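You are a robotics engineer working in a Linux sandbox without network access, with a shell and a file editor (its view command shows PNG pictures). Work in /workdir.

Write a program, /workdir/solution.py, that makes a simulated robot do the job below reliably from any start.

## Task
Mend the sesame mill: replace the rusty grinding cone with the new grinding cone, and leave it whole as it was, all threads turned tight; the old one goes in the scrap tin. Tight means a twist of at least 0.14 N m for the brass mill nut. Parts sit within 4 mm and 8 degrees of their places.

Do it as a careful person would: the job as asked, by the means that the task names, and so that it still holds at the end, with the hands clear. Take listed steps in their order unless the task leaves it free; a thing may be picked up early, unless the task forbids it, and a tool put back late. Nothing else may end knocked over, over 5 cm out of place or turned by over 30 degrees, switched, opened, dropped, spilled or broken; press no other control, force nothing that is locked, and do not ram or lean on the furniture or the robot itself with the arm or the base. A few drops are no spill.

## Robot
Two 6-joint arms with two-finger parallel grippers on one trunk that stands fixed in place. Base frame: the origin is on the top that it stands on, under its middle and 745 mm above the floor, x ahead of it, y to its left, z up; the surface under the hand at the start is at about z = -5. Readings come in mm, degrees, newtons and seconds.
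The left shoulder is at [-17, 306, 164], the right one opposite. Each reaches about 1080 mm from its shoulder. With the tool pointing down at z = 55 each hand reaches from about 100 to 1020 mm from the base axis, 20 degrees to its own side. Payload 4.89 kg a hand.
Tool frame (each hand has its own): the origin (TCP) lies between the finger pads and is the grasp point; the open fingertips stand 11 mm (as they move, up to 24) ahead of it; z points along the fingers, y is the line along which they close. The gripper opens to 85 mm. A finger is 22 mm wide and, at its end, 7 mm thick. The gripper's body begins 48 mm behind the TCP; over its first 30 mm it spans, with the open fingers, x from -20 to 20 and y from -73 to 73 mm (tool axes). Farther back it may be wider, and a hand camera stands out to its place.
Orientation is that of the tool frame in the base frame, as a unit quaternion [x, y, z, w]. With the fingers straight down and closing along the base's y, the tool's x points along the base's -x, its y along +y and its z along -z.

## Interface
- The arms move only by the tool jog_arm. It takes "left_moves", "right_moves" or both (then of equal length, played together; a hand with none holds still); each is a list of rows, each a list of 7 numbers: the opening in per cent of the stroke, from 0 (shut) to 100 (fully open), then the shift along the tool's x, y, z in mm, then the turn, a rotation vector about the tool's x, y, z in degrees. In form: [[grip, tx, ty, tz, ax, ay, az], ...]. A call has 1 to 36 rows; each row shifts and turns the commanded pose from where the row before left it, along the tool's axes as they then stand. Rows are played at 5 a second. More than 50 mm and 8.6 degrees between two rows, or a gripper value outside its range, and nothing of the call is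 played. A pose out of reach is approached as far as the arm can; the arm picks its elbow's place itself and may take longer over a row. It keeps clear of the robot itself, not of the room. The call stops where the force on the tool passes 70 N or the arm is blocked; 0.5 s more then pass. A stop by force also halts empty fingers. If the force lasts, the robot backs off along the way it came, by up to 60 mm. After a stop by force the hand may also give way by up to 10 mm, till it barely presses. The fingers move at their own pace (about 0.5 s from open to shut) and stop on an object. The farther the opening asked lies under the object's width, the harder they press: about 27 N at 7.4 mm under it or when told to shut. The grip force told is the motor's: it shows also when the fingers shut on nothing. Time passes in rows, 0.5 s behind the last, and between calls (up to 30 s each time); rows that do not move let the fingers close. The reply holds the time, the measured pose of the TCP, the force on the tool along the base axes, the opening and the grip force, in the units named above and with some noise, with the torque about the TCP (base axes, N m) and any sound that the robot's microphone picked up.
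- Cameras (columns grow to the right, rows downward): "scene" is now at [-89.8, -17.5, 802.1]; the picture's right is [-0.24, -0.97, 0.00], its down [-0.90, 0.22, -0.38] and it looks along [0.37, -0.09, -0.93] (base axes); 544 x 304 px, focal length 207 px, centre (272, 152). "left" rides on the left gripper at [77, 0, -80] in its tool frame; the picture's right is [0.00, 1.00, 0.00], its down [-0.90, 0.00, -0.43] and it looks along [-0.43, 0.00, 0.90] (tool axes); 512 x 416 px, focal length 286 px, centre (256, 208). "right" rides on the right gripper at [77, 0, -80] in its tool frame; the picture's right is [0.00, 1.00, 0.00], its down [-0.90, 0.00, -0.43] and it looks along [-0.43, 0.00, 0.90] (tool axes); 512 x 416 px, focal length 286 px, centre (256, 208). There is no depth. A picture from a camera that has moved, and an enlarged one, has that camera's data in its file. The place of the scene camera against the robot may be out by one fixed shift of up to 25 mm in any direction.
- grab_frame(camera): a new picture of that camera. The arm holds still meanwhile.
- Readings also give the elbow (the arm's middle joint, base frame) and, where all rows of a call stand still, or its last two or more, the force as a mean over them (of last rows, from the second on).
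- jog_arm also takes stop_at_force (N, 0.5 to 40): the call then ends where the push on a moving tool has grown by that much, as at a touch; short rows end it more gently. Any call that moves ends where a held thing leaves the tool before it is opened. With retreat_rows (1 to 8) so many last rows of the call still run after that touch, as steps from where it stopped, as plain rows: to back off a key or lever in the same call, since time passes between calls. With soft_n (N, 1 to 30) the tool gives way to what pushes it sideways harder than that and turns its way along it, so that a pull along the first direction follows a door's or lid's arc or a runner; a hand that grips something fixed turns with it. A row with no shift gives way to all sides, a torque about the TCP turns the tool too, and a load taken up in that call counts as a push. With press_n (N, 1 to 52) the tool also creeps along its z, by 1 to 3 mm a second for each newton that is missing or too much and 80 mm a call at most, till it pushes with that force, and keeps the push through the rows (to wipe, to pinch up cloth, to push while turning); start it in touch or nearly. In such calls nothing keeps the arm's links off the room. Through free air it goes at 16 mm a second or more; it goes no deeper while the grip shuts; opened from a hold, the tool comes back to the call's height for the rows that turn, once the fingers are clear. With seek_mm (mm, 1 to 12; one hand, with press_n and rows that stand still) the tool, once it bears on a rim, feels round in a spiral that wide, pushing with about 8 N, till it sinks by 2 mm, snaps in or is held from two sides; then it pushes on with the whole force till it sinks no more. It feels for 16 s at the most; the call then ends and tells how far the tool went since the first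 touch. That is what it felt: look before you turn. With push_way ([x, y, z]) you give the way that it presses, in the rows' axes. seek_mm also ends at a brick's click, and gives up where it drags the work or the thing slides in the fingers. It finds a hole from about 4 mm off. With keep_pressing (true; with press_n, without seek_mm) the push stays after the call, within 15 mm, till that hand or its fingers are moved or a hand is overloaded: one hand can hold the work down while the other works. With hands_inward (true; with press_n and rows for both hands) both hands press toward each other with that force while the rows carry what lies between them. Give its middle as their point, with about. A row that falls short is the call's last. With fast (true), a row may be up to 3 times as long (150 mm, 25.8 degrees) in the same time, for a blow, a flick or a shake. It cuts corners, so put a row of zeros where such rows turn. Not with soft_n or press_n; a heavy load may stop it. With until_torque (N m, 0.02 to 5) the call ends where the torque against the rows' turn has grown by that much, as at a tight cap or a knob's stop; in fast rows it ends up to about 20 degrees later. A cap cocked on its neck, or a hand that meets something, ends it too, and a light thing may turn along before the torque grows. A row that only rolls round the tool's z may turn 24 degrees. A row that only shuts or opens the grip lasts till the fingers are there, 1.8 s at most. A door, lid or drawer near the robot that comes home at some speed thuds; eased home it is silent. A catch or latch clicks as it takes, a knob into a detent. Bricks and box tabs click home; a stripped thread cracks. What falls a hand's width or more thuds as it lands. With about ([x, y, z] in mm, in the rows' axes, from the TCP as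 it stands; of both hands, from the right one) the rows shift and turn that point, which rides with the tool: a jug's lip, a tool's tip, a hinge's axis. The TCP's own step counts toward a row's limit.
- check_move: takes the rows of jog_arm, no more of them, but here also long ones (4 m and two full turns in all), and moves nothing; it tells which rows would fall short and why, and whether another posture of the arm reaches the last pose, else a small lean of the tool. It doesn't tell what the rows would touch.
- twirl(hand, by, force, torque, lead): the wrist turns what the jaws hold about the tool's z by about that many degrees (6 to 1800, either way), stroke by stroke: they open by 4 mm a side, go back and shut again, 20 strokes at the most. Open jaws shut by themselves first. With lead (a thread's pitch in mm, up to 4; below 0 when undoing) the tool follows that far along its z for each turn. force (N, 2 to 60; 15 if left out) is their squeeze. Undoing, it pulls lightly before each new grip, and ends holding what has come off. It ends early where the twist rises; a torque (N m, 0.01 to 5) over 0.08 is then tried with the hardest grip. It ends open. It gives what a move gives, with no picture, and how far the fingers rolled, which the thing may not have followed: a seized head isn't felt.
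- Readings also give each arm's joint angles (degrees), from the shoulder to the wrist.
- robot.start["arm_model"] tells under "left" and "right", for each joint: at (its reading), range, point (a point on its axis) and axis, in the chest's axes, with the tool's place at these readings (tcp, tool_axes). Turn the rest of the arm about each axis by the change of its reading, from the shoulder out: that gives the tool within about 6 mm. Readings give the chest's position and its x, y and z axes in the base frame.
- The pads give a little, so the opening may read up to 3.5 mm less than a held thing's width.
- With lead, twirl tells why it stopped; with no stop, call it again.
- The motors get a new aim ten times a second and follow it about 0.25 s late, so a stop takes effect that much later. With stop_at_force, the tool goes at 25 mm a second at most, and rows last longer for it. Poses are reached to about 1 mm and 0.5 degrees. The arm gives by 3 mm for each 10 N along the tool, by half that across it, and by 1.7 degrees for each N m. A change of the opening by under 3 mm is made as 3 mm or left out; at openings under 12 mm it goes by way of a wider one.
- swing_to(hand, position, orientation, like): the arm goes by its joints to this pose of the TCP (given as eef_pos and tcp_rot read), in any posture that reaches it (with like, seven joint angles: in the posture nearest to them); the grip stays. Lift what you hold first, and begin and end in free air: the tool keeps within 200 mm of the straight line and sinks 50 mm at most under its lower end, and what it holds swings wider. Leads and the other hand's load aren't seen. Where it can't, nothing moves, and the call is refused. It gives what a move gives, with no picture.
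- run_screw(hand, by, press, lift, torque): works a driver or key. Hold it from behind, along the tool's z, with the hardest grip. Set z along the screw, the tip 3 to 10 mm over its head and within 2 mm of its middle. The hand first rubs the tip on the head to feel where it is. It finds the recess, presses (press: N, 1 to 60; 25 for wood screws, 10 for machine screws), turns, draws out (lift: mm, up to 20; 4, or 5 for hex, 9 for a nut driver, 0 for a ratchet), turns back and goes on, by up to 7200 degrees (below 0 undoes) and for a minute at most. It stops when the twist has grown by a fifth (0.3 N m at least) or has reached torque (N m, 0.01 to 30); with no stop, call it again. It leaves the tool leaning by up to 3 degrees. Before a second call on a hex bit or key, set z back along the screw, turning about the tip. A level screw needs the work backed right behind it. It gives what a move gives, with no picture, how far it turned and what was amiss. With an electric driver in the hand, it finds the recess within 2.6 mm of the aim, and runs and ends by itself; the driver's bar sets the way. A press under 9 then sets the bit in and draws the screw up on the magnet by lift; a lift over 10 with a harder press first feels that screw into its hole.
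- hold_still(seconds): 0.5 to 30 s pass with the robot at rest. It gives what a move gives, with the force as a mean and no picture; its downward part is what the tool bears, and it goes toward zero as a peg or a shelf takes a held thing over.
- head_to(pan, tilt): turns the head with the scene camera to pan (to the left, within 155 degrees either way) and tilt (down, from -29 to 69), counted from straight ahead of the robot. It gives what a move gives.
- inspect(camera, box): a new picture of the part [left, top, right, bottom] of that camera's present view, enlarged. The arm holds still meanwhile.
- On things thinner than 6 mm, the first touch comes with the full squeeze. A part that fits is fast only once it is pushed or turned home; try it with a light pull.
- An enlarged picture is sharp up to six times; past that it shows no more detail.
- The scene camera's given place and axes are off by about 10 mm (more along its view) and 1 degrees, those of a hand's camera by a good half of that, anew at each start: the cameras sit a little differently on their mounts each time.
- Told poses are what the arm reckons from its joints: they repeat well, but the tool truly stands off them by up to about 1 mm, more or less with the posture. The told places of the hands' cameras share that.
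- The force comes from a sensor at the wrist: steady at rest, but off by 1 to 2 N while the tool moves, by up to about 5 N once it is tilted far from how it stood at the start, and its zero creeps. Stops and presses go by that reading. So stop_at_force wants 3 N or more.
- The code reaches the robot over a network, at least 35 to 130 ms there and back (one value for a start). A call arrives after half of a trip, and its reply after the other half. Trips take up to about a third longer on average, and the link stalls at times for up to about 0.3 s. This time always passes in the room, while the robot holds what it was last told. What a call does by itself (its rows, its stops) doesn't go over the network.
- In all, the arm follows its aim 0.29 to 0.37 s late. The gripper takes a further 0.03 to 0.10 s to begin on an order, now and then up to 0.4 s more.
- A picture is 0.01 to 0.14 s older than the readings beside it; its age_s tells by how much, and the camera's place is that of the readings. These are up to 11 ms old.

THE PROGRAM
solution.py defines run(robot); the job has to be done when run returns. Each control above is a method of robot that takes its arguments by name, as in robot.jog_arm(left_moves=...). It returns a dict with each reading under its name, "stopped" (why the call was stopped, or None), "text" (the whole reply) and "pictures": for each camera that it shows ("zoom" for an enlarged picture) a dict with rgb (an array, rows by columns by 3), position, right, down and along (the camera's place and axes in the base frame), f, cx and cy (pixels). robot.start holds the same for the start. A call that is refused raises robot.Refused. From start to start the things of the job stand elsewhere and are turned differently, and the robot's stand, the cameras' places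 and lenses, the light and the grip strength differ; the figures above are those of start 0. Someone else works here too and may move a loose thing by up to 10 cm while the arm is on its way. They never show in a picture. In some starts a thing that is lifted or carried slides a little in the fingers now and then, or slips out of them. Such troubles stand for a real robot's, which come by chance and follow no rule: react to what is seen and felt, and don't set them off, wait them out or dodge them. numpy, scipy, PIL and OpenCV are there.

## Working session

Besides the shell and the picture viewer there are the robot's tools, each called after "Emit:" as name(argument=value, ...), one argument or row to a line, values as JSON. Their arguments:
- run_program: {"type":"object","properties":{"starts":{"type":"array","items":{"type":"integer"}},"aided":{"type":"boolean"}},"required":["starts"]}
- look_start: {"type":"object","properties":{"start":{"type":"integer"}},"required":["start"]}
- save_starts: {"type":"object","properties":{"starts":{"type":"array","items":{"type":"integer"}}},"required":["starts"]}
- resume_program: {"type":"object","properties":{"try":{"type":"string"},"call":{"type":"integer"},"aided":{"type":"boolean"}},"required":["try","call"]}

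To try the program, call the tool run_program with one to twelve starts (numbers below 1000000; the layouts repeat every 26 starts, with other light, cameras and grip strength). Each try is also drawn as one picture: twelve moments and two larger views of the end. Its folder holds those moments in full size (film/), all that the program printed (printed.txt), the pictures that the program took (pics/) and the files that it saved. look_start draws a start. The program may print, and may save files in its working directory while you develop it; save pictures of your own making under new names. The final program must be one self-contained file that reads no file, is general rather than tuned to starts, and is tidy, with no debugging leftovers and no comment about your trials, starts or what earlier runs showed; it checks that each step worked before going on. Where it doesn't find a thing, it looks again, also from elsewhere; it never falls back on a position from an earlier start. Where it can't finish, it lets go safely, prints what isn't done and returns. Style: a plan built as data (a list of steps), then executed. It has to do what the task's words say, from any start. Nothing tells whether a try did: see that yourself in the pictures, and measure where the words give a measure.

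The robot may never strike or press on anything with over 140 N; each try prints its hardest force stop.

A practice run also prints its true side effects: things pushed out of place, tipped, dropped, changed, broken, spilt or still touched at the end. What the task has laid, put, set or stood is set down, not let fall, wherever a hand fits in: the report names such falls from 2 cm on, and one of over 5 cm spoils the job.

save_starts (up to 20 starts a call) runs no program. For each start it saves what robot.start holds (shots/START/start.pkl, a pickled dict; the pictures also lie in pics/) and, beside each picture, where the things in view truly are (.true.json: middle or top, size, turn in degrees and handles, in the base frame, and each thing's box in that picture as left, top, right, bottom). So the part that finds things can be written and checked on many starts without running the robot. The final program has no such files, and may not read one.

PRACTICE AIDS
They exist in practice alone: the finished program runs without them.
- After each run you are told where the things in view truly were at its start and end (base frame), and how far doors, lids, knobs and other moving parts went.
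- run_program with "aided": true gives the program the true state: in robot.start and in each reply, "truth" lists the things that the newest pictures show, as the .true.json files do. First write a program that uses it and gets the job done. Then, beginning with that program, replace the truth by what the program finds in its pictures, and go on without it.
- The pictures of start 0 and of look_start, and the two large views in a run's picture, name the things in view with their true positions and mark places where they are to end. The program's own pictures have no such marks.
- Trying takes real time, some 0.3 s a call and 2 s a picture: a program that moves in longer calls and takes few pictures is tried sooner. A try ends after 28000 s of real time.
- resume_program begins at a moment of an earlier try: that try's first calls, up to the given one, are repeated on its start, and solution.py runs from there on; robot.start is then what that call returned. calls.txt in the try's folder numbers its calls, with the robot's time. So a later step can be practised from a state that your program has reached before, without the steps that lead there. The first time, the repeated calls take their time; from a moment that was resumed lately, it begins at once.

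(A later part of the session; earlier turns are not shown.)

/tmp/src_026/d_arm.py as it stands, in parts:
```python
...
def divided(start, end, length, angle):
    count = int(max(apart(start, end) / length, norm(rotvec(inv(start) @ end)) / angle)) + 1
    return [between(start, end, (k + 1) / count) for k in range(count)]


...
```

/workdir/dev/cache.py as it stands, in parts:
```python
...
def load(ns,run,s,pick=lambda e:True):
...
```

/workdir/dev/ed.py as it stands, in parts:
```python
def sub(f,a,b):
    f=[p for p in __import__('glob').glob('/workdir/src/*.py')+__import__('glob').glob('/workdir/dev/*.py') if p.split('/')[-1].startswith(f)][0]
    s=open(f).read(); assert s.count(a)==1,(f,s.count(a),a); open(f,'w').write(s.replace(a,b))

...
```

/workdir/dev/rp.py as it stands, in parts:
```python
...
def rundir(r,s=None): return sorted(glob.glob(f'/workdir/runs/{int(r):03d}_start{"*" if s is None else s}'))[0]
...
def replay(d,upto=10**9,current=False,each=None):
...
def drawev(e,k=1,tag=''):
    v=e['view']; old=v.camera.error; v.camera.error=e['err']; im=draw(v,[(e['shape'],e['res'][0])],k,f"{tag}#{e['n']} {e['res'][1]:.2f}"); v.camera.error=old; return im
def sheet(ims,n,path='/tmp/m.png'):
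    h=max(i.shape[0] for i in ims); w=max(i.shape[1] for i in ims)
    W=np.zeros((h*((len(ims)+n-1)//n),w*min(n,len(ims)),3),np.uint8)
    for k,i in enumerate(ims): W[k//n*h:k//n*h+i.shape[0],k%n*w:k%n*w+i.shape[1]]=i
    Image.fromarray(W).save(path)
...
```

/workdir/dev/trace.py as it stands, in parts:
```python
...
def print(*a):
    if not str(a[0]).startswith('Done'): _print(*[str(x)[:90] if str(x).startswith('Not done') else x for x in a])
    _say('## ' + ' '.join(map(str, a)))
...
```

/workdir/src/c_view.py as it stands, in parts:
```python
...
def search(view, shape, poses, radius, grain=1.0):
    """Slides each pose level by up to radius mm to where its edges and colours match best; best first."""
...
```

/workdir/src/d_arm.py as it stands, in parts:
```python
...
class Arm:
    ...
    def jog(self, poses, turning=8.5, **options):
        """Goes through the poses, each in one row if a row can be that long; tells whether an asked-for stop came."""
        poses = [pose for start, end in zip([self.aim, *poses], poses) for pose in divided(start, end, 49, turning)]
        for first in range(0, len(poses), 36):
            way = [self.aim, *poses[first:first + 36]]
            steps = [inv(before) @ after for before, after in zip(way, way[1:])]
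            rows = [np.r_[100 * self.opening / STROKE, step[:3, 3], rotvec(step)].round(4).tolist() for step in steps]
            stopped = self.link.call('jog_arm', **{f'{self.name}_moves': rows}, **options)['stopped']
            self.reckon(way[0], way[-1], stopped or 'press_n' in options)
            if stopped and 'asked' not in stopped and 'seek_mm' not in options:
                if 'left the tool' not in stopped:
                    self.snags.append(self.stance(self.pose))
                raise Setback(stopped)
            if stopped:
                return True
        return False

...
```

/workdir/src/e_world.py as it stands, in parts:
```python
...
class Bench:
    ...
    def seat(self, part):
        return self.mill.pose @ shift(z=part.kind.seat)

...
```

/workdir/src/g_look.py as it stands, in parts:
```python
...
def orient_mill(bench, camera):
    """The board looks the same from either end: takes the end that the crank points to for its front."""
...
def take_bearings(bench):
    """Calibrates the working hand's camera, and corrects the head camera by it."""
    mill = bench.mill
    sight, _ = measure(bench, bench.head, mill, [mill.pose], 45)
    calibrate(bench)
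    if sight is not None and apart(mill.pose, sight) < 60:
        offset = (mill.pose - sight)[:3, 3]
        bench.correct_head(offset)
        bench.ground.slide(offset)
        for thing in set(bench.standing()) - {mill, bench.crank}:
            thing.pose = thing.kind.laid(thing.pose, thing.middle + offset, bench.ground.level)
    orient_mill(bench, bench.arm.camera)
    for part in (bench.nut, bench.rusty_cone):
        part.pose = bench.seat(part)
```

```bash
cd /workdir; cat src/h_steps.py; cat build.py
```

```text
from g_look import *

# ---------------------------------------------------------------- where parts go

MOST_LEAN = 66.0


class Aside:
    """Bare table near the mill."""

    name, most_slant, choice = 'on the table', 20, 60

    @classmethod
    def goals(cls, bench, part):
        """Poses at the handiest spots, well apart from each other, with room for the part to reach out along x."""
        ground, arm = bench.ground, bench.arm
        edge = signed_distance(~ground.bare)
        gap = np.min([thing.distance(ground.points + 15 * UP) for thing in bench.standing(but=[part])], axis=0)
        room = np.where((edge > 20) & (gap > 30), np.minimum(edge + 20, gap), -np.inf)
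        spots = ground.points[::3, ::3][room[::3, ::3] > 0]
        spots = spots[norm(spots - bench.mill.pose[:3, 3]) < 550]
        if not len(spots):
            raise Setback(f'there is no room on the table for the {part.name}')
        cost = (norm(spots - bench.mill.pose[:3, 3]) + abs(norm(spots - arm.shoulder) - EASY_REACH) / 3
                + 2 * np.maximum(beyond(ground.outline, spots) + 180, 0)
                + sum(3 * np.maximum(330 - norm((spots - side.shoulder)[:, :2]), 0) for side in (arm, bench.idle)))
        for height in (25, 25 + HOVER):
            stances = np.c_[spots + (part.kind.waist + height) * UP, np.zeros((len(spots), 3))]
            gaps, costs = crowding(bench, arm, stances, bench.obstacles(arm, [part]), load=False)
            cost += 200 * costs + 1000 * (gaps < 0)
        options = []
        length = np.linspace(0, cls.extent(part.kind.shape) - 15, 5)
        for yaw in range(0, 360, 30):
            least = look_up(room, spots[:, None] + np.outer(length, turn(z=yaw)[:3, 0])).min(1)
            totals = cost + 6 * np.maximum(100 - least, 0)
            for _ in range(6):
                best = spots[totals.argmin()]
                options.append((totals.min(), shift(*best) @ turn(z=yaw)))
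                totals[norm(spots - best) < 80] = np.inf
        limit = min(total for total, _ in options) + cls.choice
        return [pose for total, pose in options if total <= limit]

    @staticmethod
    def extent(shape):
        return shape.corners[:, 0].max()

    @staticmethod
    def recheck(bench, part, goal):
        bench.ground.update(bench.picture(bench.arm.camera))
        return goal if look_up(bench.ground.bare, apply(goal, 0.9 * part.kind.shape.points)).mean() > 0.9 else None

    @staticmethod
    def entry(part):
        return 0.0

    @staticmethod
    def holds(bench, part):
        return not bench.on_mill(part.pose) and tilt_of(part.pose) < 10


class Interim(Aside):
    """Bare table anywhere, for a part that is held aslant; it is laid down if it cannot be stood up that way."""

    most_slant, choice = 180, 450

    @staticmethod
    def extent(shape):
        return shape.corners.max()


class InTin:
    """The floor of the scrap tin."""

    name, most_slant = 'in the scrap tin', 50

    @staticmethod
    def goals(bench, part):
        return [bench.tin.pose @ shift(x, y, TIN_FLOOR) @ turn(z=yaw)
                for x, y, yaw in product((-12, 12), (-5, 5), range(0, 360, 30))]

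    @staticmethod
    def recheck(bench, part, goal):
        return follow_up(bench, bench.tin, goal)

    @staticmethod
    def entry(part):
        return 0.0

    @staticmethod
    def holds(bench, part):
        return bench.in_tin(part.middle)


class OnMill:
    """The part's seat on the spindle."""

    name, most_slant = 'on the mill', 12

    @staticmethod
    def goals(bench, part):
        seat = bench.seat(part) @ shift(z=NUT_TRAVEL if part is bench.nut else 0)
        return [seat @ turn(z=yaw) for yaw in range(0, 360, part.kind.symmetry)]

    @staticmethod
    def recheck(bench, part, goal):
        goal = follow_up(bench, bench.mill, goal)
        if goal is not None and part is bench.crank:
            arm, cone = bench.arm, bench.new_cone
            arm.glide(arm.aim @ shift(-30, 30, -10), rest=1)
            bench.note(cone, measure(bench, arm.camera, cone, [cone.pose @ turn(z=yaw) for yaw in cone.kind.yaws], 4)[0])
            square = inv(goal) @ cone.pose @ shift(z=100)
            goal = goal @ shift(*square[:2, 3]) @ turn(z=wrap(yaw_of(square), 90))
        return goal

    @staticmethod
    def entry(part):
        return part.kind.entry

    @staticmethod
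    def holds(bench, part):
        offset = inv(bench.seat(part)) @ part.pose
        return (norm(offset[:2, 3]) < 3 and -3 < offset[2, 3] < 3 + (NUT_TRAVEL if part is bench.nut else 0)
                and tilt_of(offset) < 7.5 and (part is not bench.crank or abs(yaw_of(offset)) < 4))


def follow_up(bench, thing, goal):
    """The goal as it has moved with the thing that it belongs to, or None if that has gone far."""
    before = thing.pose
    if not confirm(bench, thing):
        find(bench, thing)
        return None
    return thing.pose @ inv(before) @ goal if apart(before, thing.pose) < 20 else None


# ---------------------------------------------------------------- handling

HOVER = 80.0
CLEAR = 45.0
GUARD = 10.0
Bite = namedtuple('Bite', 'x z play cost')
BITES = [Bite(0, 12, 14, 0), Bite(0, 18, 7, 4), Bite(-8, 18, 7, 5), Bite(8, 18, 7, 5)]
Grasp = namedtuple('Grasp', 'tool width opening cost')


def keep_hold(bench):
    part = bench.held
    part.pose = bench.arm.pose @ bench.hold
    if bench.arm.width < 10:
        bench.held = None
        part.lose()
        raise Setback(f'the {part.name} has slipped out of the fingers')


def measure_hold(bench):
    """Looks how the part lies in the fingers, where it may have slid, swung or turned; tells whether it was seen."""
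    keep_hold(bench)
    part, tool = bench.held, bench.arm.pose
    pivot = tool @ shift(z=16)
    swung = [pivot @ turn(y=swing) @ inv(pivot) @ part.pose for swing in (0, -4, 4, -8, 8, -14, 14, -20, 20)]
    spins = [0] if part is bench.crank else [0, -22.5, 22.5, 45]
    slid = [shift(z=-slide) @ pose @ turn(z=spin) for slide, pose, spin in product(range(0, 41, 5), swung[:3], spins)]
    best = None, SEEN
    for poses in (swung, slid):
        if best[1] < 0.55:
            view = bench.close_up(bench.arm.camera, part, poses[:3] if poses is swung else poses, 10)
            best = max(best, match(view, part.kind.shape, poses, 8, (5, 1, 5, 0.5, 5, 1), tool), key=lambda fit: fit[1])
    if best[0] is not None:
        bench.hold, part.pose = inv(bench.arm.pose) @ best[0], best[0]
    return best[0] is not None


def slant(grasp):
    """The angle between the tool and the axis of the part that it holds."""
    return 180 - tilt_of(grasp)


def righted(kind, grasp):
    """How a part in this grasp is set down, lest the hand come too low: upright, lying along x, or overturned."""
    square = turn(z=np.degrees(np.arctan2(*grasp[:2, 1])))
    lying = [turn(y=tilt_of(kind.rests[1][0])) @ turn(z=yaw) @ square for yaw in (0, 180)]
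    attitude = min(UPRIGHT, *lying, kind.rests[-1][0], key=lambda option: max(slant(option @ grasp), MOST_LEAN))
    return shift(z=-kind.lowest(attitude)) @ attitude


def grasps(kind, pose, bites=BITES):
    """Ways to take a part, as deep as what it lies on and is to rest on allows; tool is a pose in the part's frame.

    A bite tells where on the pads the part's waist is, and by how much the fingers open wider than that.
    """
    for bite, (rank, waist) in product(bites, enumerate(kind.waists)):
        opening, reach = waist.width + bite.play, fingertip(waist.width)
        tips, hand = oblong(11, waist.width / 2 + 7, reach), hand_balls(opening)
        swings = sorted({wrap(way * angle) for angle in waist.slants for way in (1, -1)}, key=abs)
        for swing, yaw in product(swings, waist.sides):
            tool = shift(waist.x, 0, waist.z) @ turn(z=yaw) @ turn(y=180 + swing) @ shift(-bite.x, 0, -bite.z)
            if abs((pose @ tool)[2, 1]) > 0.38:
                continue
            rests = [shift(z=-kind.lowest(pose)) @ pose, righted(kind, tool)]
            for rest in rests:
                tool = shift(*rest[2, :3] * max(0, 2.5 - apply(rest @ tool, tips)[:, 2].min())) @ tool
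            centres, (x, _, z) = apply(tool, hand[:, :3]), apply(inv(tool), (waist.x, 0, waist.z))
            gaps = np.minimum(apply(rests[1], centres)[:, 2], kind.distance(centres)) - hand[:, 3]
            if gaps.min() > -2 and abs(x) < 11 and z < reach - 2 and all(slant(rest @ tool) < MOST_LEAN for rest in rests):
                yield Grasp(tool, waist.width, opening, bite.cost + 3 * rank ** 2)


def first_stop(grasp, place):
    """A part that is held too much aslant is set on the table, to be taken anew."""
    return place if slant(grasp) <= place.most_slant else Interim


def rate_visits(bench, part, tools, start=None):
    """For each pose of the tool at a part, the cost of being there and of backing straight off."""
    return sum(rate(bench, bench.arm, [tool @ shift(z=-back) for tool in tools], [part], start) for back in (0, HOVER))


def rate_carry(bench, part, grasp, goals):
    """The cost of taking a part with this grasp, and of setting it down at the best of the goals."""
    tool, rest = part.pose @ grasp, righted(part.kind, grasp)
    cost = rate_visits(bench, part, [tool])[0]
    if cost < np.inf:
        cost += rate_visits(bench, part, [goal @ rest @ grasp for goal in goals], tool).min()
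    leaning = (slant(grasp) > 1) + (slant(tool) / 45) ** 2 + (slant(rest @ grasp) / 55) ** 2
    cost += 10 * sum(apart(tool, balk) < 15 and abs(np.diag(inv(tool) @ balk)).min() > 0.975 for balk in part.balks)
    return cost + leaning + 10 * abs(tool[2, 1]) + tilt_of(rest) / 4


def choose_grasp(bench, part, place):
    """The grasp that leaves the hand most room, both where it takes the part and where it sets it down."""
    arm, kind = bench.arm, part.kind
    options, costs = list(grasps(kind, part.pose)), []
    goals = lru_cache(lambda stop: stop.goals(bench, part))
    detour = 1 + rate_visits(bench, part, all_round(arm, apply(goals(place)[0], (0, 0, kind.waist + 25)))).min()
    for grasp in options:
        arm.opening, stop = grasp.opening, first_stop(grasp.tool, place)
        cost = grasp.cost + (stop is not place) * min(detour, 50)
        if cost < min(costs, default=np.inf):
            cost += rate_carry(bench, part, grasp.tool, goals(stop))
        costs.append(cost)
    return cheapest(options, costs, f'take the {part.name}')


def choose_goal(bench, part, place, rest):
    """The goal with most room for the hand, now and when it takes the part anew."""
    goals = place.goals(bench, part)
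    costs = rate_visits(bench, part, [goal @ rest @ inv(bench.hold) for goal in goals])
    if place is Interim:
        later = np.full(len(goals), 50)
        for grasp, *_ in grasps(part.kind, rest, BITES[:1]):
            after = righted(part.kind, grasp)
            if slant(grasp) < 1 or tilt_of(after) < tilt_of(rest) - 45:
                later = np.minimum(later, rate_visits(bench, part, [goal @ rest @ grasp for goal in goals])
                                   + rate_visits(bench, part, [goal @ after @ grasp for goal in goals]).min())
        costs += later
    return cheapest(goals, costs, f'set the {part.name} down')


def reach_for(bench, part, place):
    """Finds a part, measures it from close by and brings the open fingers round it; gives its width there."""
    arm, measured = bench.arm, False
    for _ in range(6):
        if part.pose is None:
            find(bench, part)
        grasp = choose_grasp(bench, part, place)
        tool, arm.opening = part.pose @ grasp.tool, grasp.opening
        threaded = part is bench.nut and bench.on_spindle(part.pose)
        if threaded:
            tool = nut_grip(bench, arm.stance(arm.aim)[5])
        travel(bench, tool @ shift(z=-HOVER), all_round(arm, tool[:3, 3]) if threaded else [tool])
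        if measured:
            if arm.glide(tool, stop_at_force=GUARD) and apart(arm.pose, tool) > 2:
                part.balks.append(tool)
                raise Setback(f'the fingers met something at the {part.name}')
            return grasp.width
        before = part.middle
        measured = confirm(bench, part) and norm(part.middle - before) < 15
    raise Setback(f'the {part.name} could not be measured')


def take(bench, part, place):
    arm = bench.arm
    width = reach_for(bench, part, place)
    mounted = bench.on_mill(part.pose)
    if part is bench.nut and bench.on_spindle(part.pose):
        unscrew(bench)
    bench.hold = inv(arm.pose) @ part.pose
    bench.hold[1, 3] = 0
    arm.grip(0)
    if not -4 < arm.width - width < 2.5:
        raise Setback(f'the fingers did not close on the {part.name} as they should')
    bench.held, part.balks = part, []
    if mounted and norm((part.pose - bench.mill.pose)[:2, 3]) > 10:
        arm.glide(arm.aim @ shift(z=-60), 30)
        keep_hold(bench)
    clear = bench.ground.level + CLEAR + mounted * SPINDLE_TOP
    arm.glide(shift(z=clear - part.kind.lowest(part.pose)) @ arm.aim, 60)
    keep_hold(bench)


def lower(bench, tool, entry):
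    """Lowers the held part towards the tool's pose, giving way to side forces; tells whether it bears on something."""
    arm = bench.arm
    if arm.glide(shift(z=entry + 4) @ tool, stop_at_force=GUARD):
        return True
    arm.settle(shift(z=entry + 4) @ tool, 0.3 if entry else 1.5)
    free = arm.feel()[0]
    heights = [*np.linspace(entry - 4, 3, int(entry / 25) + 2)] if entry > 10 else []
    for height in heights + [-1.5, *range(-3, -8 if entry else -20, -2)]:
        for _ in range(4):
            goal = shift(z=height) @ tool
            stopped = arm.glide(goal, 25 if apart(arm.aim, goal) > 12 else 8, stop_at_force=GUARD)
            push = arm.feel()[0] - free
            keep_hold(bench)
            if entry and norm(push[:2]) > max(2.5, push[2]):
                tool = shift(*0.15 * push[:2]) @ tool
            elif push[2] > 2:
                return True
            if not stopped:
                break
        else:
            return True
    return False


def let_go(bench):
    arm, part = bench.arm, bench.held
    part.pose = arm.pose @ bench.hold
    arm.grip(arm.width + 16)
    bench.held = None
    arm.glide(arm.aim @ shift(z=-HOVER))


def put(bench, part, place):
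    """Sets the held part in its place, or on the table if it cannot be seen how it lies in the fingers."""
    arm = bench.arm
    for _ in range(8):
        place = first_stop(bench.hold, place if measure_hold(bench) else Aside)
        entry, rest = place.entry(part), righted(part.kind, inv(bench.hold))
        goal = choose_goal(bench, part, place, rest)
        above = shift(z=CLEAR + (bench.ground.level + SPINDLE_TOP - goal[2, 3] if entry else 0))
        tool = goal @ rest @ inv(bench.hold)
        travel(bench, above @ tool, [tool, tool @ shift(z=-HOVER)])
        goal = place.recheck(bench, part, goal) if measure_hold(bench) or issubclass(place, Aside) else None
        if goal is None:
            continue
        planned, tool = tool, goal @ rest @ inv(bench.hold)
        if apart(planned @ shift(z=-HAND_LENGTH), tool @ shift(z=-HAND_LENGTH)) > 30:
            continue
        arm.glide(above @ tool)
        bears = lower(bench, tool, entry)
        if entry and abs((arm.pose - tool)[2, 3] - entry) < 3:
            arm.jog([arm.aim] * 10, press_n=6, seek_mm=3)
        height = (arm.pose - tool)[2, 3]
        if height > 2.5 and measure_hold(bench):
            height = (part.pose - goal @ rest)[2, 3]
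        if bears and abs(height) < (2.5 if entry else 40):
            if entry and part is bench.crank:
                hub = shift(*goal[:3, 3])
                arm.glide(hub @ turn(z=yaw_of(inv(goal) @ bench.mill.pose)) @ inv(hub) @ arm.aim, rest=1)
            return let_go(bench)
        if issubclass(place, Aside):
            bench.ground.shun(goal[:3, 3])
        arm.glide(above @ goal @ rest @ inv(bench.hold), 60)
    raise Setback(f'the {part.name} would not go {place.name}')


def move_part(bench, name, place):
    part = bench.things[name]
    for _ in range(4):
        if bench.held is not part:
            take(bench, part, place)
        put(bench, part, place)
        if not confirm(bench, part):
            find(bench, part)
        if place.holds(bench, part):
            return
    raise Cramped(f'the {name} is not yet as it should be {place.name}')


def ensure(bench, name, place):
    """Looks whether a part is in its place, and brings it there if it is not."""
    part = bench.things[name]
    if bench.held is not part and (part.pose is None or not (hover(bench, part.middle) and confirm(bench, part, 25))):
        find(bench, part)
    if bench.held is part or not place.holds(bench, part):
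        move_part(bench, name, place)


# ---------------------------------------------------------------- the nut's thread

PITCH = 1.25
SWING = 155.0
TIGHT = 0.22


def nut_grip(bench, roll):
    return facing(bench.arm, bench.nut.pose[:3, 3] + 28.5 * UP, 0, (0, 0, roll))


def wind_back(bench, roll, squeeze):
    """Opens, turns the wrist to that roll and takes the nut again; gives force and torque as felt while open."""
    arm = bench.arm
    arm.grip(NUT.width + 11)
    arm.roll(roll - arm.stance(arm.aim)[5])
    arm.settle(nut_grip(bench, roll), 0.6)
    unloaded = arm.feel()
    arm.grip(squeeze)
    return unloaded


def nut_rise(bench):
    return (bench.nut.pose - bench.seat(bench.nut))[2, 3]


def note_rise(bench, rise):
    bench.nut.pose = bench.seat(bench.nut) @ shift(z=np.clip(rise, 0, NUT_TRAVEL))


def comes_off(arm, unloaded):
    for _ in range(2):
        arm.glide(shift(z=2) @ arm.aim, rest=3)
        if unloaded[2] - arm.reading('force')[2] > 2.5:
            return False
    return True


def unscrew(bench):
    """Turns the nut back, stroke by stroke, till a light pull lifts it."""
    arm = bench.arm
    note_rise(bench, nut_rise(bench))
    for _ in range(12):
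        force, _ = wind_back(bench, SWING, 0 if nut_rise(bench) < 1 else NUT.width - 4.5)
        hold = inv(arm.pose) @ bench.nut.pose
        if abs(arm.width - NUT.width) > 4 or arm.roll(-2 * SWING, lead=PITCH):
            raise Setback('the nut could not be turned')
        note_rise(bench, nut_rise(bench) + PITCH * SWING / 180)
        if comes_off(arm, force):
            bench.nut.pose = arm.pose @ hold
            return
    raise Setback('the nut does not come off its thread')


def move_nut(bench, place):
    """Moves the nut. Should it have fallen into the hopper, the crank is taken off to get at it."""
    nut, crank = bench.nut, bench.crank
    if nut.pose is None:
        find(bench, nut)
    if bench.held is not nut and bench.on_mill(nut.pose) and nut_rise(bench) < -25:
        ensure(bench, 'crank', Aside)
        nut.lose()
    if place is OnMill and (crank.pose is None or not OnMill.holds(bench, crank)):
        ensure(bench, 'nut', Aside)
        move_part(bench, 'crank', OnMill)
    move_part(bench, 'nut', place)


def tighten(bench):
    """Runs the nut down, slowly near its seat, and turns it on till the wrist measures a tight twist."""
    arm, nut = bench.arm, bench.nut
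    reach_for(bench, nut, OnMill)
    note_rise(bench, nut_rise(bench))
    twist = 0.0
    for _ in range(14):
        near = nut_rise(bench) < 2.0
        _, torque = wind_back(bench, -SWING, 0 if near else NUT.width - 4.5)
        stopped = arm.roll(2 * SWING - 15, 6 if near else 22, PITCH, until_torque=0.1)
        note_rise(bench, nut_rise(bench) - PITCH * (arm.stance(arm.pose)[5] + SWING) / 360)
        twist = arm.feel()[1][2] - torque[2]
        for _ in range(24 if stopped or twist > 0.07 else 0):
            if twist < TIGHT and arm.stance(arm.aim)[5] < SWING:
                arm.roll(2.5)
                twist = arm.feel()[1][2] - torque[2]
        if twist >= TIGHT:
            break
    arm.grip(NUT.width + 16)
    arm.glide(shift(z=HOVER) @ arm.aim)
    if twist < TIGHT or not confirm(bench, nut) or apart(nut.pose, bench.seat(nut)) > 2.5:
        raise Setback('the nut is not tight on its seat')
    print(f'The nut is tight: {twist:.2f} N m.')


# ---------------------------------------------------------------- the plan

def recover(bench):
    """After a setback: frees the fingers of whatever they do not carry, and backs the hand away."""
    arm = bench.arm
    if bench.held:
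        with suppress(Setback):
            keep_hold(bench)
    if not bench.held and arm.opening < arm.width - 2:
        arm.grip(arm.width + 16)
    if arm.aim[2, 3] < 260:
        arm.glide(shift(z=HOVER) @ arm.aim, 60)


def withdraw(bench):
    arm = bench.arm
    travel(bench, shift(z=max(380 - arm.aim[2, 3], 0)) @ arm.aim)


def give_up(bench):
    """Sets down what the hand holds: on bare table if there is a way, else gently on what is right under it."""
    arm, part = bench.arm, bench.held
    with suppress(Setback):
        recover(bench)
        if bench.held:
            put(bench, part, Aside)
    if bench.held:
        keep_hold(bench)
        arm.glide(shift(z=bench.ground.level - part.kind.lowest(part.pose)) @ arm.aim, 15, stop_at_force=4)
        let_go(bench)


PLAN = [
    ('find the mill and the scrap tin', survey),
    ('measure the mill', take_bearings),
    ('have the new cone standing ready', ensure, 'new cone', Aside),
    ('unscrew the nut and lay it aside', move_nut, Aside),
    ('lift off the crank and lay it aside', move_part, 'crank', Aside),
    ('put the rusty cone in the scrap tin', move_part, 'rusty cone', InTin),
    ('fit the new cone', move_part, 'new cone', OnMill),
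    ('fit the crank', move_part, 'crank', OnMill),
    ('set the nut on the spindle', move_nut, OnMill),
    ('turn the nut tight', tighten),
    ('see that the rusty cone is still in the scrap tin', ensure, 'rusty cone', InTin),
    ('take the hand away', withdraw),
]
ATTEMPTS = 10


def attempt(bench, action, *arguments):
    cramped = []
    for failures in range(ATTEMPTS):
        try:
            if failures:
                recover(bench)
            pick_arm(bench, cramped)
            action(bench, *arguments)
            return True
        except Setback as setback:
            print(f'Setback: {setback}.')
            cramped += [bench.arm] * isinstance(setback, Cramped)
    return False


def run(robot):
    bench = Bench(robot)
    for number, (title, *step) in enumerate(PLAN):
        if not attempt(bench, *step):
            attempt(bench, give_up)
            print('Not done: ' + '; '.join(left[0] for left in PLAN[number:]) + '.')
            return
        print(f'Done: {title}.')
import glob, re, sys
parts=[]
for f in sorted(glob.glob('/workdir/src/*.py')):
    s=open(f).read()
    s=re.sub(r'^from [a-z]_\w+ import \*\n\n','',s)
    parts.append(s.strip('\n'))
out='\n\n\n'.join(parts)+'\n'
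if 'final' not in sys.argv: out+=open('/workdir/dev/trace.py').read()
for extra in sys.argv[1:]:
    if extra.endswith('.py'): out+=open(extra).read()
open('/workdir/solution.py','w').write(out)
compile(out,'solution.py','exec'); print(out.count('\n'),'lines')
```

```bash
cd /workdir; ls runs | tail -15; cat dev/lg.sh; cat dev/trace.py; d=$(ls -d runs/*030*21* runs/030*/*21* 2>/dev/null); echo $d
```

```text
029_start11
029_start13
029_start2
029_start20
029_start4
029_start6
029_start9
030_start1
030_start11
030_start13
030_start20
030_start21
030_start4
030_start5
030_start9
#!/bin/bash
# lg.sh RUN START FROM-regex [lines]
sed -n "/$3/,\$p" /workdir/runs/$(printf %03d $1)_start$2/log.txt | grep -v "^  match\|^  confirm\|^> confirm\| inspect \|choose_grasp" | sed -E "s/measure\((\w+), ([a-z ]+), .*, ([0-9]+)\) =/measure \1 \2 r\3/; s/jog_ //; s/'stop_at_force': 10.0/S/; s/^ +/ /; s/(travel\(\([^)]*\)).*/\1/; s/; the commanded pose.*//; s/, /,/g" | cut -c1-${5:-170} | head -${4:-50}


# ---- development only: logging
import pickle as _pk, time as _time, traceback as _tb, zlib as _zl
_LOG = []; np.set_printoptions(suppress=True)
def _f(p):
    if p is None: return 'None'
    return '(%.2f %.2f %.2f y%.1f t%.1f)' % (*p[:3, 3], yaw_of(p), tilt_of(p))
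def _fmt(x):
    if isinstance(x, np.ndarray) and x.shape == (4, 4): return _f(x)
    if isinstance(x, (tuple, list)): return '[' + ', '.join(_fmt(y) for y in x[:3]) + (' ..%d' % len(x) if len(x) > 3 else '') + ']' if len(x) <= 3 else '[%s ..%d]' % (_fmt(x[0]), len(x))
    if isinstance(x, (float, np.floating)): return '%.2f' % x
    if isinstance(x, np.ndarray): return str(x.round(1).tolist())[:60]
    if hasattr(x, 'name'): return x.name
    if isinstance(x, (Bench, View, Shape, Balls)): return '.'
    return str(x)
def _say(s): _LOG.append(s); _OUT.write(s + '\n'); _OUT.flush()
def _trace(name, enter=False):
    fn = globals().get(name)
    if fn is None: return
    def w(*a, **k):
        if enter: _say('> %s(%s)' % (name, ', '.join(_fmt(x) for x in a[1:])))
        r = fn(*a, **k)
        extra = ''
        if name == 'measure_hold': extra = ' hold %s rv %s' % (a[0].hold[:3, 3].round(2), (np.degrees(a[0].hold[:2, 2])).round(2))
        if name == 'calibrate': e = a[0].arm.camera.error; extra = ' err %s %s mill %s' % (e[:3, 3].round(2), rotvec(e).round(2), _f(a[0].mill.pose))
        if not enter or r is not None or extra: _say('  %s(%s) = %s%s' % (name, ', '.join(_fmt(x) for x in a[1:]), _fmt(r), extra))
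        return r
    globals()[name] = w
for _n in ('measure', 'match', 'spot', 'measure_hold', 'lower', 'choose_grasp', 'comes_off', 'calibrate'): _trace(_n)
for _n in ('find', 'confirm', 'travel', 'take', 'put', 'reach_for', 'unscrew', 'tighten', 'let_go', 'recover', 'stand_up'): _trace(_n, True)
_print = print
def print(*a):
    if not str(a[0]).startswith('Done'): _print(*[str(x)[:90] if str(x).startswith('Not done') else x for x in a])
    _say('## ' + ' '.join(map(str, a)))
class _Spy:
    def __init__(s, r): s.r = r; s.Refused = r.Refused; s.start = r.start; s.rec = [('start', {}, s.pack(r.start))]; s.n = 0; s.tr = {}
    def pack(s, rep):
        rep = dict(rep); rep['pictures'] = {k: {**p, 'rgb': cv2.imencode('.png', np.asarray(p['rgb']))[1]} for k, p in rep.get('pictures', {}).items()}; return rep
    def __getattr__(s, name):
        def call(**k):
            s.n += 1
            try: rep = getattr(s.r, name)(**k)
            except s.Refused as e:
                s.rec.append((name, k, str(e))); _say('     #%d %s REFUSED %s' % (s.n, name, e)); raise
            s.rec.append((name, k, s.pack(rep)))
            h = 'left' if 'left_moves' in k or 'left' in (k.get('camera'), k.get('hand')) else 'right'
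            rows = k.get(h + '_moves'); o = {a: b for a, b in k.items() if not a.endswith('_moves')}
            note = [l for l in rep['text'].split('\n') if l and not l.startswith(('left_', 'right_', 'time', 'chest', 'head', 'left joints', 'right joints', 'truth', 'hardest', 'stops so')) and name not in ('grab_frame', 'inspect') or 'heard' in l]
            if 'time' not in rep: _say('     #%d %s %s %s' % (s.n, name, o, note or ''))
            else: _say('     #%d t%.1f %s %s %s %s F%s M%s w%s f%s r%s %s %s' % (s.n, rep['time'], name[:4], h[0] + str(len(rows)) + ' g%.0f' % rows[0][0] if rows else '', o or '', rep.get(h + '_eef_pos'), rep.get(h + '_force'), rep.get(h + '_moment'), rep.get(h + '_grip_width'), rep.get(h + '_finger_force'), rep.get(h + '_joint angles', [0])[-1], 'STOP ' + rep['stopped'] if rep.get('stopped') else '', note or ''))
            t = rep.get('truth')
            for x in (t['things'] if isinstance(t, dict) else t or []):
                d = (x.get('centre', x.get('top')), x.get('yaw'), x.get('tilt'))
                key = x['name'], 'centre' in x, str(x.get('size'))
                if s.tr.get(key) != d: s.tr[key] = d; _say('          TRUE %s %s' % (x['name'], d))
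            return rep
        return call
_run = run
def run(robot):
    global _OUT
    _OUT = open('log.txt', 'w'); spy = _Spy(robot); t0 = _time.process_time()
    try: _run(spy)
    except Exception: print(_tb.format_exc())
    finally:
        _pk.dump(spy.rec, open('rec.pkl', 'wb')); print('calls', spy.n, 'cpu %.0f' % (_time.process_time() - t0))
runs/030_start21
```

```bash
cd /workdir; grep -n "REFUSED\|##" runs/030_start21/log.txt | cut -c1-300; n=$(grep -n REFUSED runs/030_start21/log.txt | head -1 | cut -d: -f1); sed -n "$((n-12)),$((n+3))p" runs/030_start21/log.txt | cut -c1-260; python - <<'E'
import pickle, numpy as np
rec=pickle.load(open('/workdir/runs/030_start21/rec.pkl','rb'))
for i,(n,k,r) in enumerate(rec):
    if isinstance(r,str): print(i,n,{a:(np.array(b)[:3] if 'moves' in a else b) for a,b in k.items()},r)
E
grep -l REFUSED runs/*/log.txt
```

```text
38:## Done: find the mill and the scrap tin.
75:## Setback: the crank is not seen on the mill.
112:## Done: measure the mill.
122:## Done: have the new cone standing ready.
230:## DROP nut
231:## Setback: left the tool.
544:     #192 jog_arm REFUSED row 1 steps farther than a row can; nothing moved
545:## Setback: jog_arm was refused: row 1 steps farther than a row can; nothing moved.
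550:## Setback: the right hand fell short of its goal.
892:## Setback: the right arm cannot get out of the way.
1292:## Setback: the hand has no room to take the nut.
1295:## Not done: unscrew the nut and lay it aside.
1296:## calls 397 cpu 248
  match(., [(241.08 131.64 15.37 y180.0 t180.0)], 35, [10 ..6]) = [(236.06 128.12 15.39 y177.7 t178.6), 0.19]
  match(., [(233.63 139.52 14.42 y0.0 t90.0) ..48], 35, [10 ..6]) = [(231.57 136.51 14.75 y-143.2 t91.8), 0.21]
  measure(left, nut, [(241.08 131.64 -0.63 y0.0 t0.0) ..50], 35) = [None, 0.21]
     #189 inspect {'camera': 'left', 'box': [235, 151, 335, 232]} 
  match(., [(154.63 440.11 -0.63 y0.0 t0.0)], 35, [10 ..6]) = [(160.61 405.72 -0.63 y0.0 t0.0), 0.00]
  match(., [(154.63 440.11 15.37 y180.0 t180.0)], 35, [10 ..6]) = [(159.33 404.94 15.37 y180.0 t180.0), 0.00]
  match(., [(148.83 442.09 14.42 y0.0 t90.0) ..48], 35, [10 ..6]) = [(158.34 402.41 14.42 y90.0 t90.0), 0.00]
  measure(left, nut, [(154.63 440.11 -0.63 y0.0 t0.0) ..50], 35) = [None, 0.00]
  spot(left, nut) = None
> travel((0.00 -200.00 300.00 y-143.1 t180.0))
     #190 t329.8 jog_ r23 g100  [456.4, -493.8, 580.3] F[0.1, -0.2, -0.8] M[0.02, 0.01, 0.03] w85.2 f0.1 r5.8  
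     #191 t337.7 jog_ l36 g0  [81.8, -126.3, 481.5] F[0.2, 0.4, 0.6] M[-0.05, 0.04, -0.01] w0.0 f35.2 r120.0  ['left hand out of reach, approached as far as the arm can: row 36 (row 36: the arm would meet the other arm; short by 30.0 mm and 3.0 degrees)']
     #192 jog_arm REFUSED row 1 steps farther than a row can; nothing moved
## Setback: jog_arm was refused: row 1 steps farther than a row can; nothing moved.
> recover()
> find(nut)
192 jog_arm {'left_moves': array([[ 0.00000e+00,  6.97631e+01,  5.20920e+00,  1.36770e+00,
        -3.93000e-02,  1.07700e-01,  6.39440e+00],
       [ 0.00000e+00,  4.01374e+01, -1.04730e+00,  0.00000e+00,
         0.00000e+00,  0.00000e+00,  3.24650e+00],
       [ 0.00000e+00,  0.00000e+00,  0.00000e+00,  0.00000e+00,
         0.00000e+00,  0.00000e+00,  0.00000e+00]])} row 1 steps farther than a row can; nothing moved
runs/014_start2/log.txt
runs/030_start21/log.txt
```

```bash
cd /workdir; for f in runs/02[789]_*/log.txt runs/030_*/log.txt; do echo $f $(grep -E "measure\((left|right), crank, .*\.\.60\], 6\)" $f | sed -E 's/.*= //'); done
```

```text
runs/028_start1/log.txt [(242.82 110.13 166.62 y-32.6 t5.8), 0.48]
runs/028_start10/log.txt [(159.13 125.99 165.62 y-115.1 t3.8), 0.47]
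runs/028_start13/log.txt [(182.75 64.67 162.19 y-68.1 t5.4), 0.54]
runs/028_start18/log.txt [(221.55 100.58 161.24 y-42.4 t4.1), 0.51]
runs/028_start19/log.txt [(196.81 172.97 166.78 y-107.0 t4.1), 0.47]
runs/028_start2/log.txt [(156.73 79.27 162.03 y-109.9 t3.1), 0.52]
runs/028_start4/log.txt [(277.31 77.46 161.03 y-73.6 t3.6), 0.51]
runs/028_start5/log.txt [(206.05 41.41 160.92 y-72.1 t4.8), 0.50]
runs/028_start7/log.txt [(206.62 223.76 161.26 y-144.9 t4.7), 0.53]
runs/028_start8/log.txt [(210.73 135.71 161.03 y-116.6 t4.8), 0.50]
runs/029_start10/log.txt [(159.16 125.75 165.15 y-115.1 t3.6), 0.48]
runs/029_start11/log.txt [(209.98 180.59 161.65 y-55.1 t3.3), 0.56]
runs/029_start13/log.txt [(182.72 64.62 162.80 y-68.1 t5.7), 0.53]
runs/029_start2/log.txt [(158.87 80.65 166.27 y-110.7 t5.1), 0.52]
runs/029_start20/log.txt [(204.05 139.73 166.81 y-72.7 t3.8), 0.52]
runs/029_start4/log.txt [(276.99 77.36 160.85 y-73.2 t3.5), 0.50]
runs/029_start6/log.txt [(186.57 80.13 166.25 y-162.4 t3.5), 0.53]
runs/029_start9/log.txt [(227.68 126.97 149.92 y-105.6 t1.7), 0.44]
runs/030_start1/log.txt [(243.04 110.23 166.52 y-32.7 t5.7), 0.48]
runs/030_start11/log.txt [(209.94 180.50 160.76 y-55.0 t3.0), 0.55]
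runs/030_start13/log.txt [(182.24 62.89 158.56 y-68.1 t5.0), 0.52]
runs/030_start20/log.txt [(204.20 140.36 167.43 y-72.5 t4.5), 0.52]
runs/030_start21/log.txt [None, 0.42] [(183.45 54.47 166.18 y-135.7 t3.8), 0.44]
runs/030_start4/log.txt [(277.39 77.62 161.59 y-73.9 t4.3), 0.50]
runs/030_start5/log.txt [(206.12 41.43 161.13 y-72.0 t4.9), 0.49]
runs/030_start9/log.txt [(227.26 126.88 149.40 y-105.6 t2.2), 0.45]
```

```bash
cd /workdir; sed -n 66,76p runs/030_start21/log.txt | cut -c1-250; cat dev/rp.py
```

```text
  match(., [(184.08 54.67 3.24 y-148.4 t0.0) ..7], 30, [10 ..6]) = [(184.11 54.99 3.29 y-136.4 t0.3), 0.68]
> travel((184.11 54.99 270.29 y-5.9 t180.0), [(184.11 54.99 335.29 y129.1 t180.0) ..7])
     #27 t52.2 jog_ l13 g100  [183.3, 54.7, 270.0] F[0.2, 0.6, 0.5] M[-0.09, 0.05, 0.01] w85.2 f0.0 r-134.8  
     #28 inspect {'camera': 'left', 'box': [95, 15, 416, 276]} 
  match(., [(184.11 54.99 3.29 y-148.4 t0.0) ..7], 30, [10 ..6]) = [(184.14 54.95 3.55 y-136.2 t0.1), 0.76]
  calibrate() = None err [-0.02 -2.23  3.97] [-0.02  0.1  -0.38] mill (184.17 54.71 -0.93 y-136.0 t0.0)
     #29 inspect {'camera': 'left', 'box': [33, 0, 475, 359]} 
  match(., [(184.17 54.71 167.57 y-136.0 t4.5) ..60], 6, [5 ..6]) = [(183.12 54.60 165.65 y-136.0 t4.0), 0.42]
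  measure(left, crank, [(184.17 54.71 167.57 y-136.0 t4.5) ..60], 6) = [None, 0.42]
## Setback: the crank is not seen on the mill.
> recover()
"""offline replay: ns, bench, ev = replay(run_dir, upto, current=False); ev lists (call no, view, shape, poses, args, result) of every match"""
import sys, pickle, glob, os, cv2, numpy as np, re, io, contextlib
from PIL import Image
def rundir(r,s=None): return sorted(glob.glob(f'/workdir/runs/{int(r):03d}_start{"*" if s is None else s}'))[0]
def unpack(rep):
    rep=dict(rep); rep['pictures']={k:{**p,'rgb':cv2.imdecode(p['rgb'],1)} for k,p in rep['pictures'].items()}; return rep
class End(BaseException): pass
class Fake:
    class Refused(Exception): pass
    def __init__(s,rec,upto): s.rec=rec; s.n=0; s.upto=upto; s.start=unpack(rec[0][2])
    def __getattr__(s,name):
        def call(**k):
            if s.n>=min(s.upto,len(s.rec)-1): raise End()
            s.n+=1; nm,k0,rep=s.rec[s.n]
            if nm!=name: print('diverged at',s.n,nm,name); raise End()
            if isinstance(rep,str): raise s.Refused(rep)
            return unpack(rep)
        return call
def source():
    return '\n\n'.join(re.sub(r'^from [a-z]_\w+ import \*\n\n','',open(f).read()) for f in sorted(glob.glob('/workdir/src/*.py')))
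def replay(d,upto=10**9,current=False,each=None):
    src=source() if current else open(d+'/solution.py').read().split('# ---- development only')[0]
    ns={'print':lambda *a:None}; exec(compile(src,'sol','exec'),ns); rob=Fake(pickle.load(open(d+'/rec.pkl','rb')),upto); ev=[]; views={}; B=[]
    m=ns['match']
    def match(view,shape,poses,*a,**k):
        r=m(view,shape,poses,*a,**k); ev.append(dict(n=view.n,view=view,shape=shape,poses=poses,args=a,res=r,err=view.camera.error.copy()))
        if each: each(ns,ev.pop())
        return r
    ns['match']=match; pic=ns['Bench'].picture
    def picture(b,*a,**k):
        if not B: B.append(b)
        v=pic(b,*a,**k); v.n=rob.n; views[0 if each else rob.n]=v; return v
    ns['Bench'].picture=picture
    try: ns['run'](rob)
    except End: pass
    ns['match']=m
    return ns,B[0],ev,views
def draw(view,items,k=1,text=''):
    im=cv2.resize(view.rgb,None,fx=k,fy=k,interpolation=cv2.INTER_CUBIC if k>1 else cv2.INTER_AREA)
    for j,(shape,pose) in enumerate(items):
        _,px,_=view.outline(shape,pose)
        for u,v in (px+.5)*k-.5: cv2.circle(im,(int(round(u)),int(round(v))),1,[(0,255,0),(255,0,255),(0,255,255),(255,0,0)][j%4],-1)
    cv2.putText(im,text,(5,15),0,.5,(255,0,0),1)
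    return im
def drawev(e,k=1,tag=''):
    v=e['view']; old=v.camera.error; v.camera.error=e['err']; im=draw(v,[(e['shape'],e['res'][0])],k,f"{tag}#{e['n']} {e['res'][1]:.2f}"); v.camera.error=old; return im
def sheet(ims,n,path='/tmp/m.png'):
    h=max(i.shape[0] for i in ims); w=max(i.shape[1] for i in ims)
    W=np.zeros((h*((len(ims)+n-1)//n),w*min(n,len(ims)),3),np.uint8)
    for k,i in enumerate(ims): W[k//n*h:k//n*h+i.shape[0],k%n*w:k%n*w+i.shape[1]]=i
    Image.fromarray(W).save(path)
if __name__=='__main__':
    mode=sys.argv[1]; d=rundir(sys.argv[2],sys.argv[3]); N=[int(x) for x in sys.argv[4:]]; k=1 if len(N)<=6 else .75
    if mode=='raw':
        rec=pickle.load(open(d+'/rec.pkl','rb')); ims=[]
        for n in N:
            im=cv2.resize(list(unpack(rec[n][2])['pictures'].values())[0]['rgb'],None,fx=k,fy=k,interpolation=cv2.INTER_AREA); cv2.putText(im,f'#{n}',(5,15),0,.5,(255,0,0),1); ims.append(im)
    else:
        ns,b,ev,views=replay(d,max(N),mode=='cur'); ims=[drawev(e,k) for e in ev if e['n'] in N]
    sheet(ims,3 if k==1 else 4)
```

```bash
cd /workdir; cat > /tmp/c1.py <<'E'
import sys; sys.path.insert(0,'dev')
from rp import *
ims=[]
for r,s in ((30,21),(30,9),(30,1)):
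    d=rundir(r,s)
    L=open(d+'/log.txt').read().split('\n')
    i=[k for k,l in enumerate(L) if re.search(r'measure\((left|right), crank, .*\.\.60\], 6\)',l)][0]
    n=int(re.search(r'#(\d+)',L[i-2]).group(1))
    ns,b,ev,views=replay(d,n)
    ims+= [drawev(e) for e in ev if e['n']==n]+[views[n].rgb]
sheet(ims[::2]+ims[1::2],3)
E
python /tmp/c1.py
```

```text
(no output)
```

View /tmp/m.png

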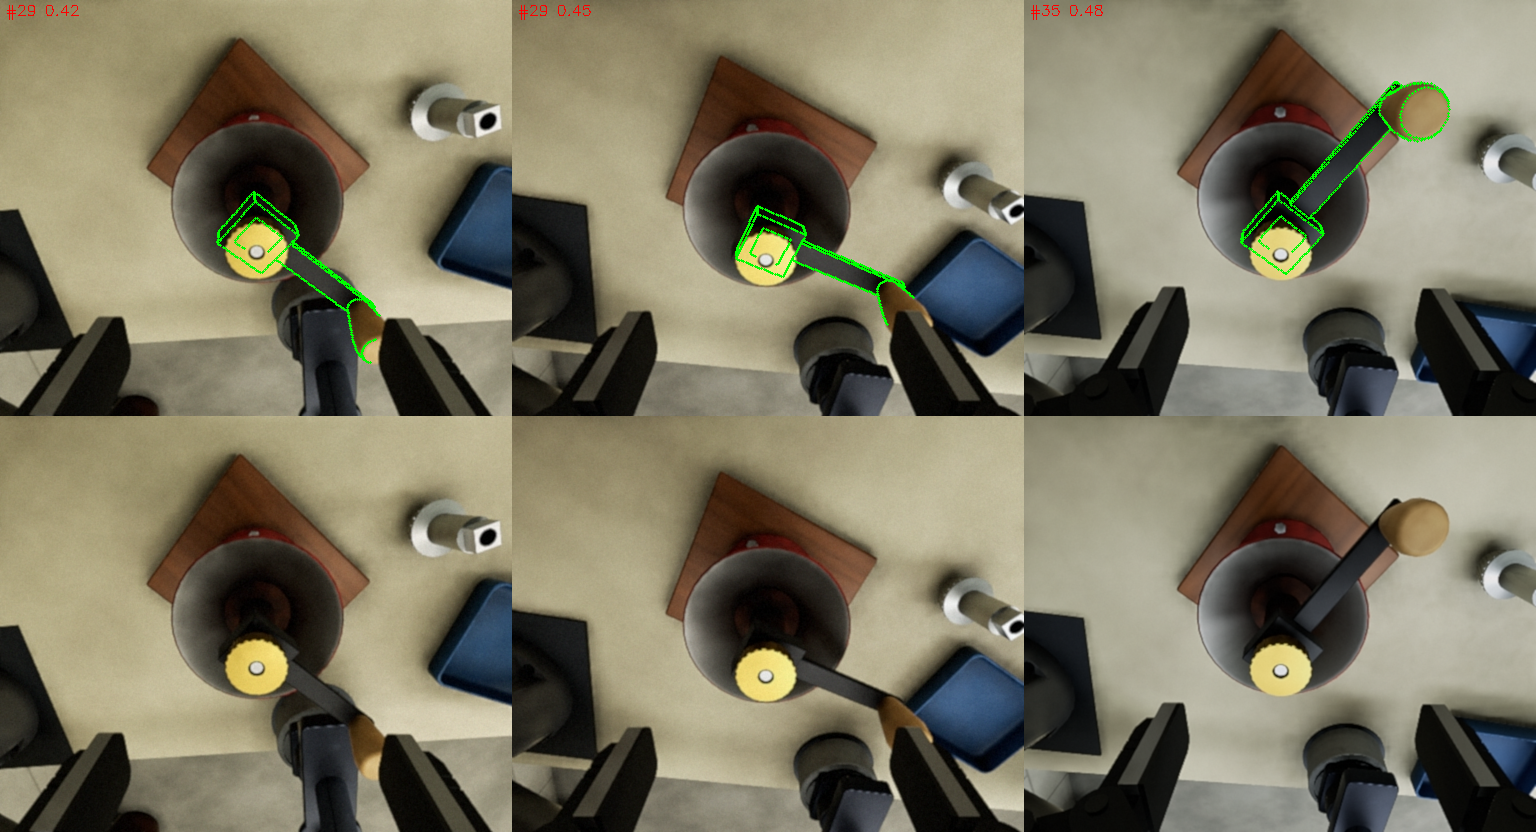

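```bash
cd /workdir; cat dev/ed.py; python - <<'E'
import sys; sys.path.insert(0,'dev')
from ed import *
sub('g_','''    orient_mill(bench, bench.arm.camera)
    for part in (bench.nut, bench.rusty_cone):
        part.pose = bench.seat(part)
''','''    for part in (bench.nut, bench.rusty_cone):
        part.pose = bench.seat(part)
    orient_mill(bench, bench.arm.camera)
''')
sub('d_','''        poses = [pose for start, end in zip([self.aim, *poses], poses) for pose in divided(start, end, 49, turning)]
        for first in range(0, len(poses), 36):
            way = [self.aim, *poses[first:first + 36]]
''','''        while poses:
            poses = [pose for start, end in zip([self.aim, *poses], poses) for pose in divided(start, end, 49, turning)]
            way, poses = [self.aim, *poses[:36]], poses[36:]
''')
E
cat > /tmp/c1.py <<'E'
import sys; sys.path.insert(0,'dev')
from rp import *
ims=[]
for r,s in ((30,21),(30,9),(30,1),(28,10),(28,19),(28,8)):
    d=rundir(r,s)
    L=open(d+'/log.txt').read().split('\n')
    i=[k for k,l in enumerate(L) if re.search(r'measure\((left|right), crank, .*\.\.60\], 6\)',l)][0]
    n=int(re.search(r'#(\d+)',L[i-2]).group(1))
    ns,b,ev,views=replay(d,n,True)
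    print(s,[(e['res'][0][:3,3].round(1),round(e['res'][1],2)) for e in ev if e['n']==n])
E
python /tmp/c1.py
```

```text
def sub(f,a,b):
    f=[p for p in __import__('glob').glob('/workdir/src/*.py')+__import__('glob').glob('/workdir/dev/*.py') if p.split('/')[-1].startswith(f)][0]
    s=open(f).read(); assert s.count(a)==1,(f,s.count(a),a); open(f,'w').write(s.replace(a,b))

def cut(f,a,b,new):
    import glob
    f=glob.glob(f'/workdir/src/{f}*.py')[0]; s=open(f).read(); assert s.count(a)==1,a; i=s.index(a); j=s.index(b,i+1) if b else len(s); open(f,'w').write(s[:i]+new+s[j:])
21 [(array([183.1,  54.6, 165.8]), 0.53)]
9 [(array([228.7, 124.4, 152.3]), 0.59)]
1 [(array([243. , 110.2, 166.6]), 0.56)]
10 [(array([159.1, 125.8, 165.5]), 0.6)]
19 [(array([196.8, 173. , 167. ]), 0.61)]
8 [(array([210.7, 135.7, 160.8]), 0.64)]
```

```bash
cd /workdir; python build.py; rm -rf /tmp/src_031; cp -r src /tmp/src_031
```

```text
1987 lines
```

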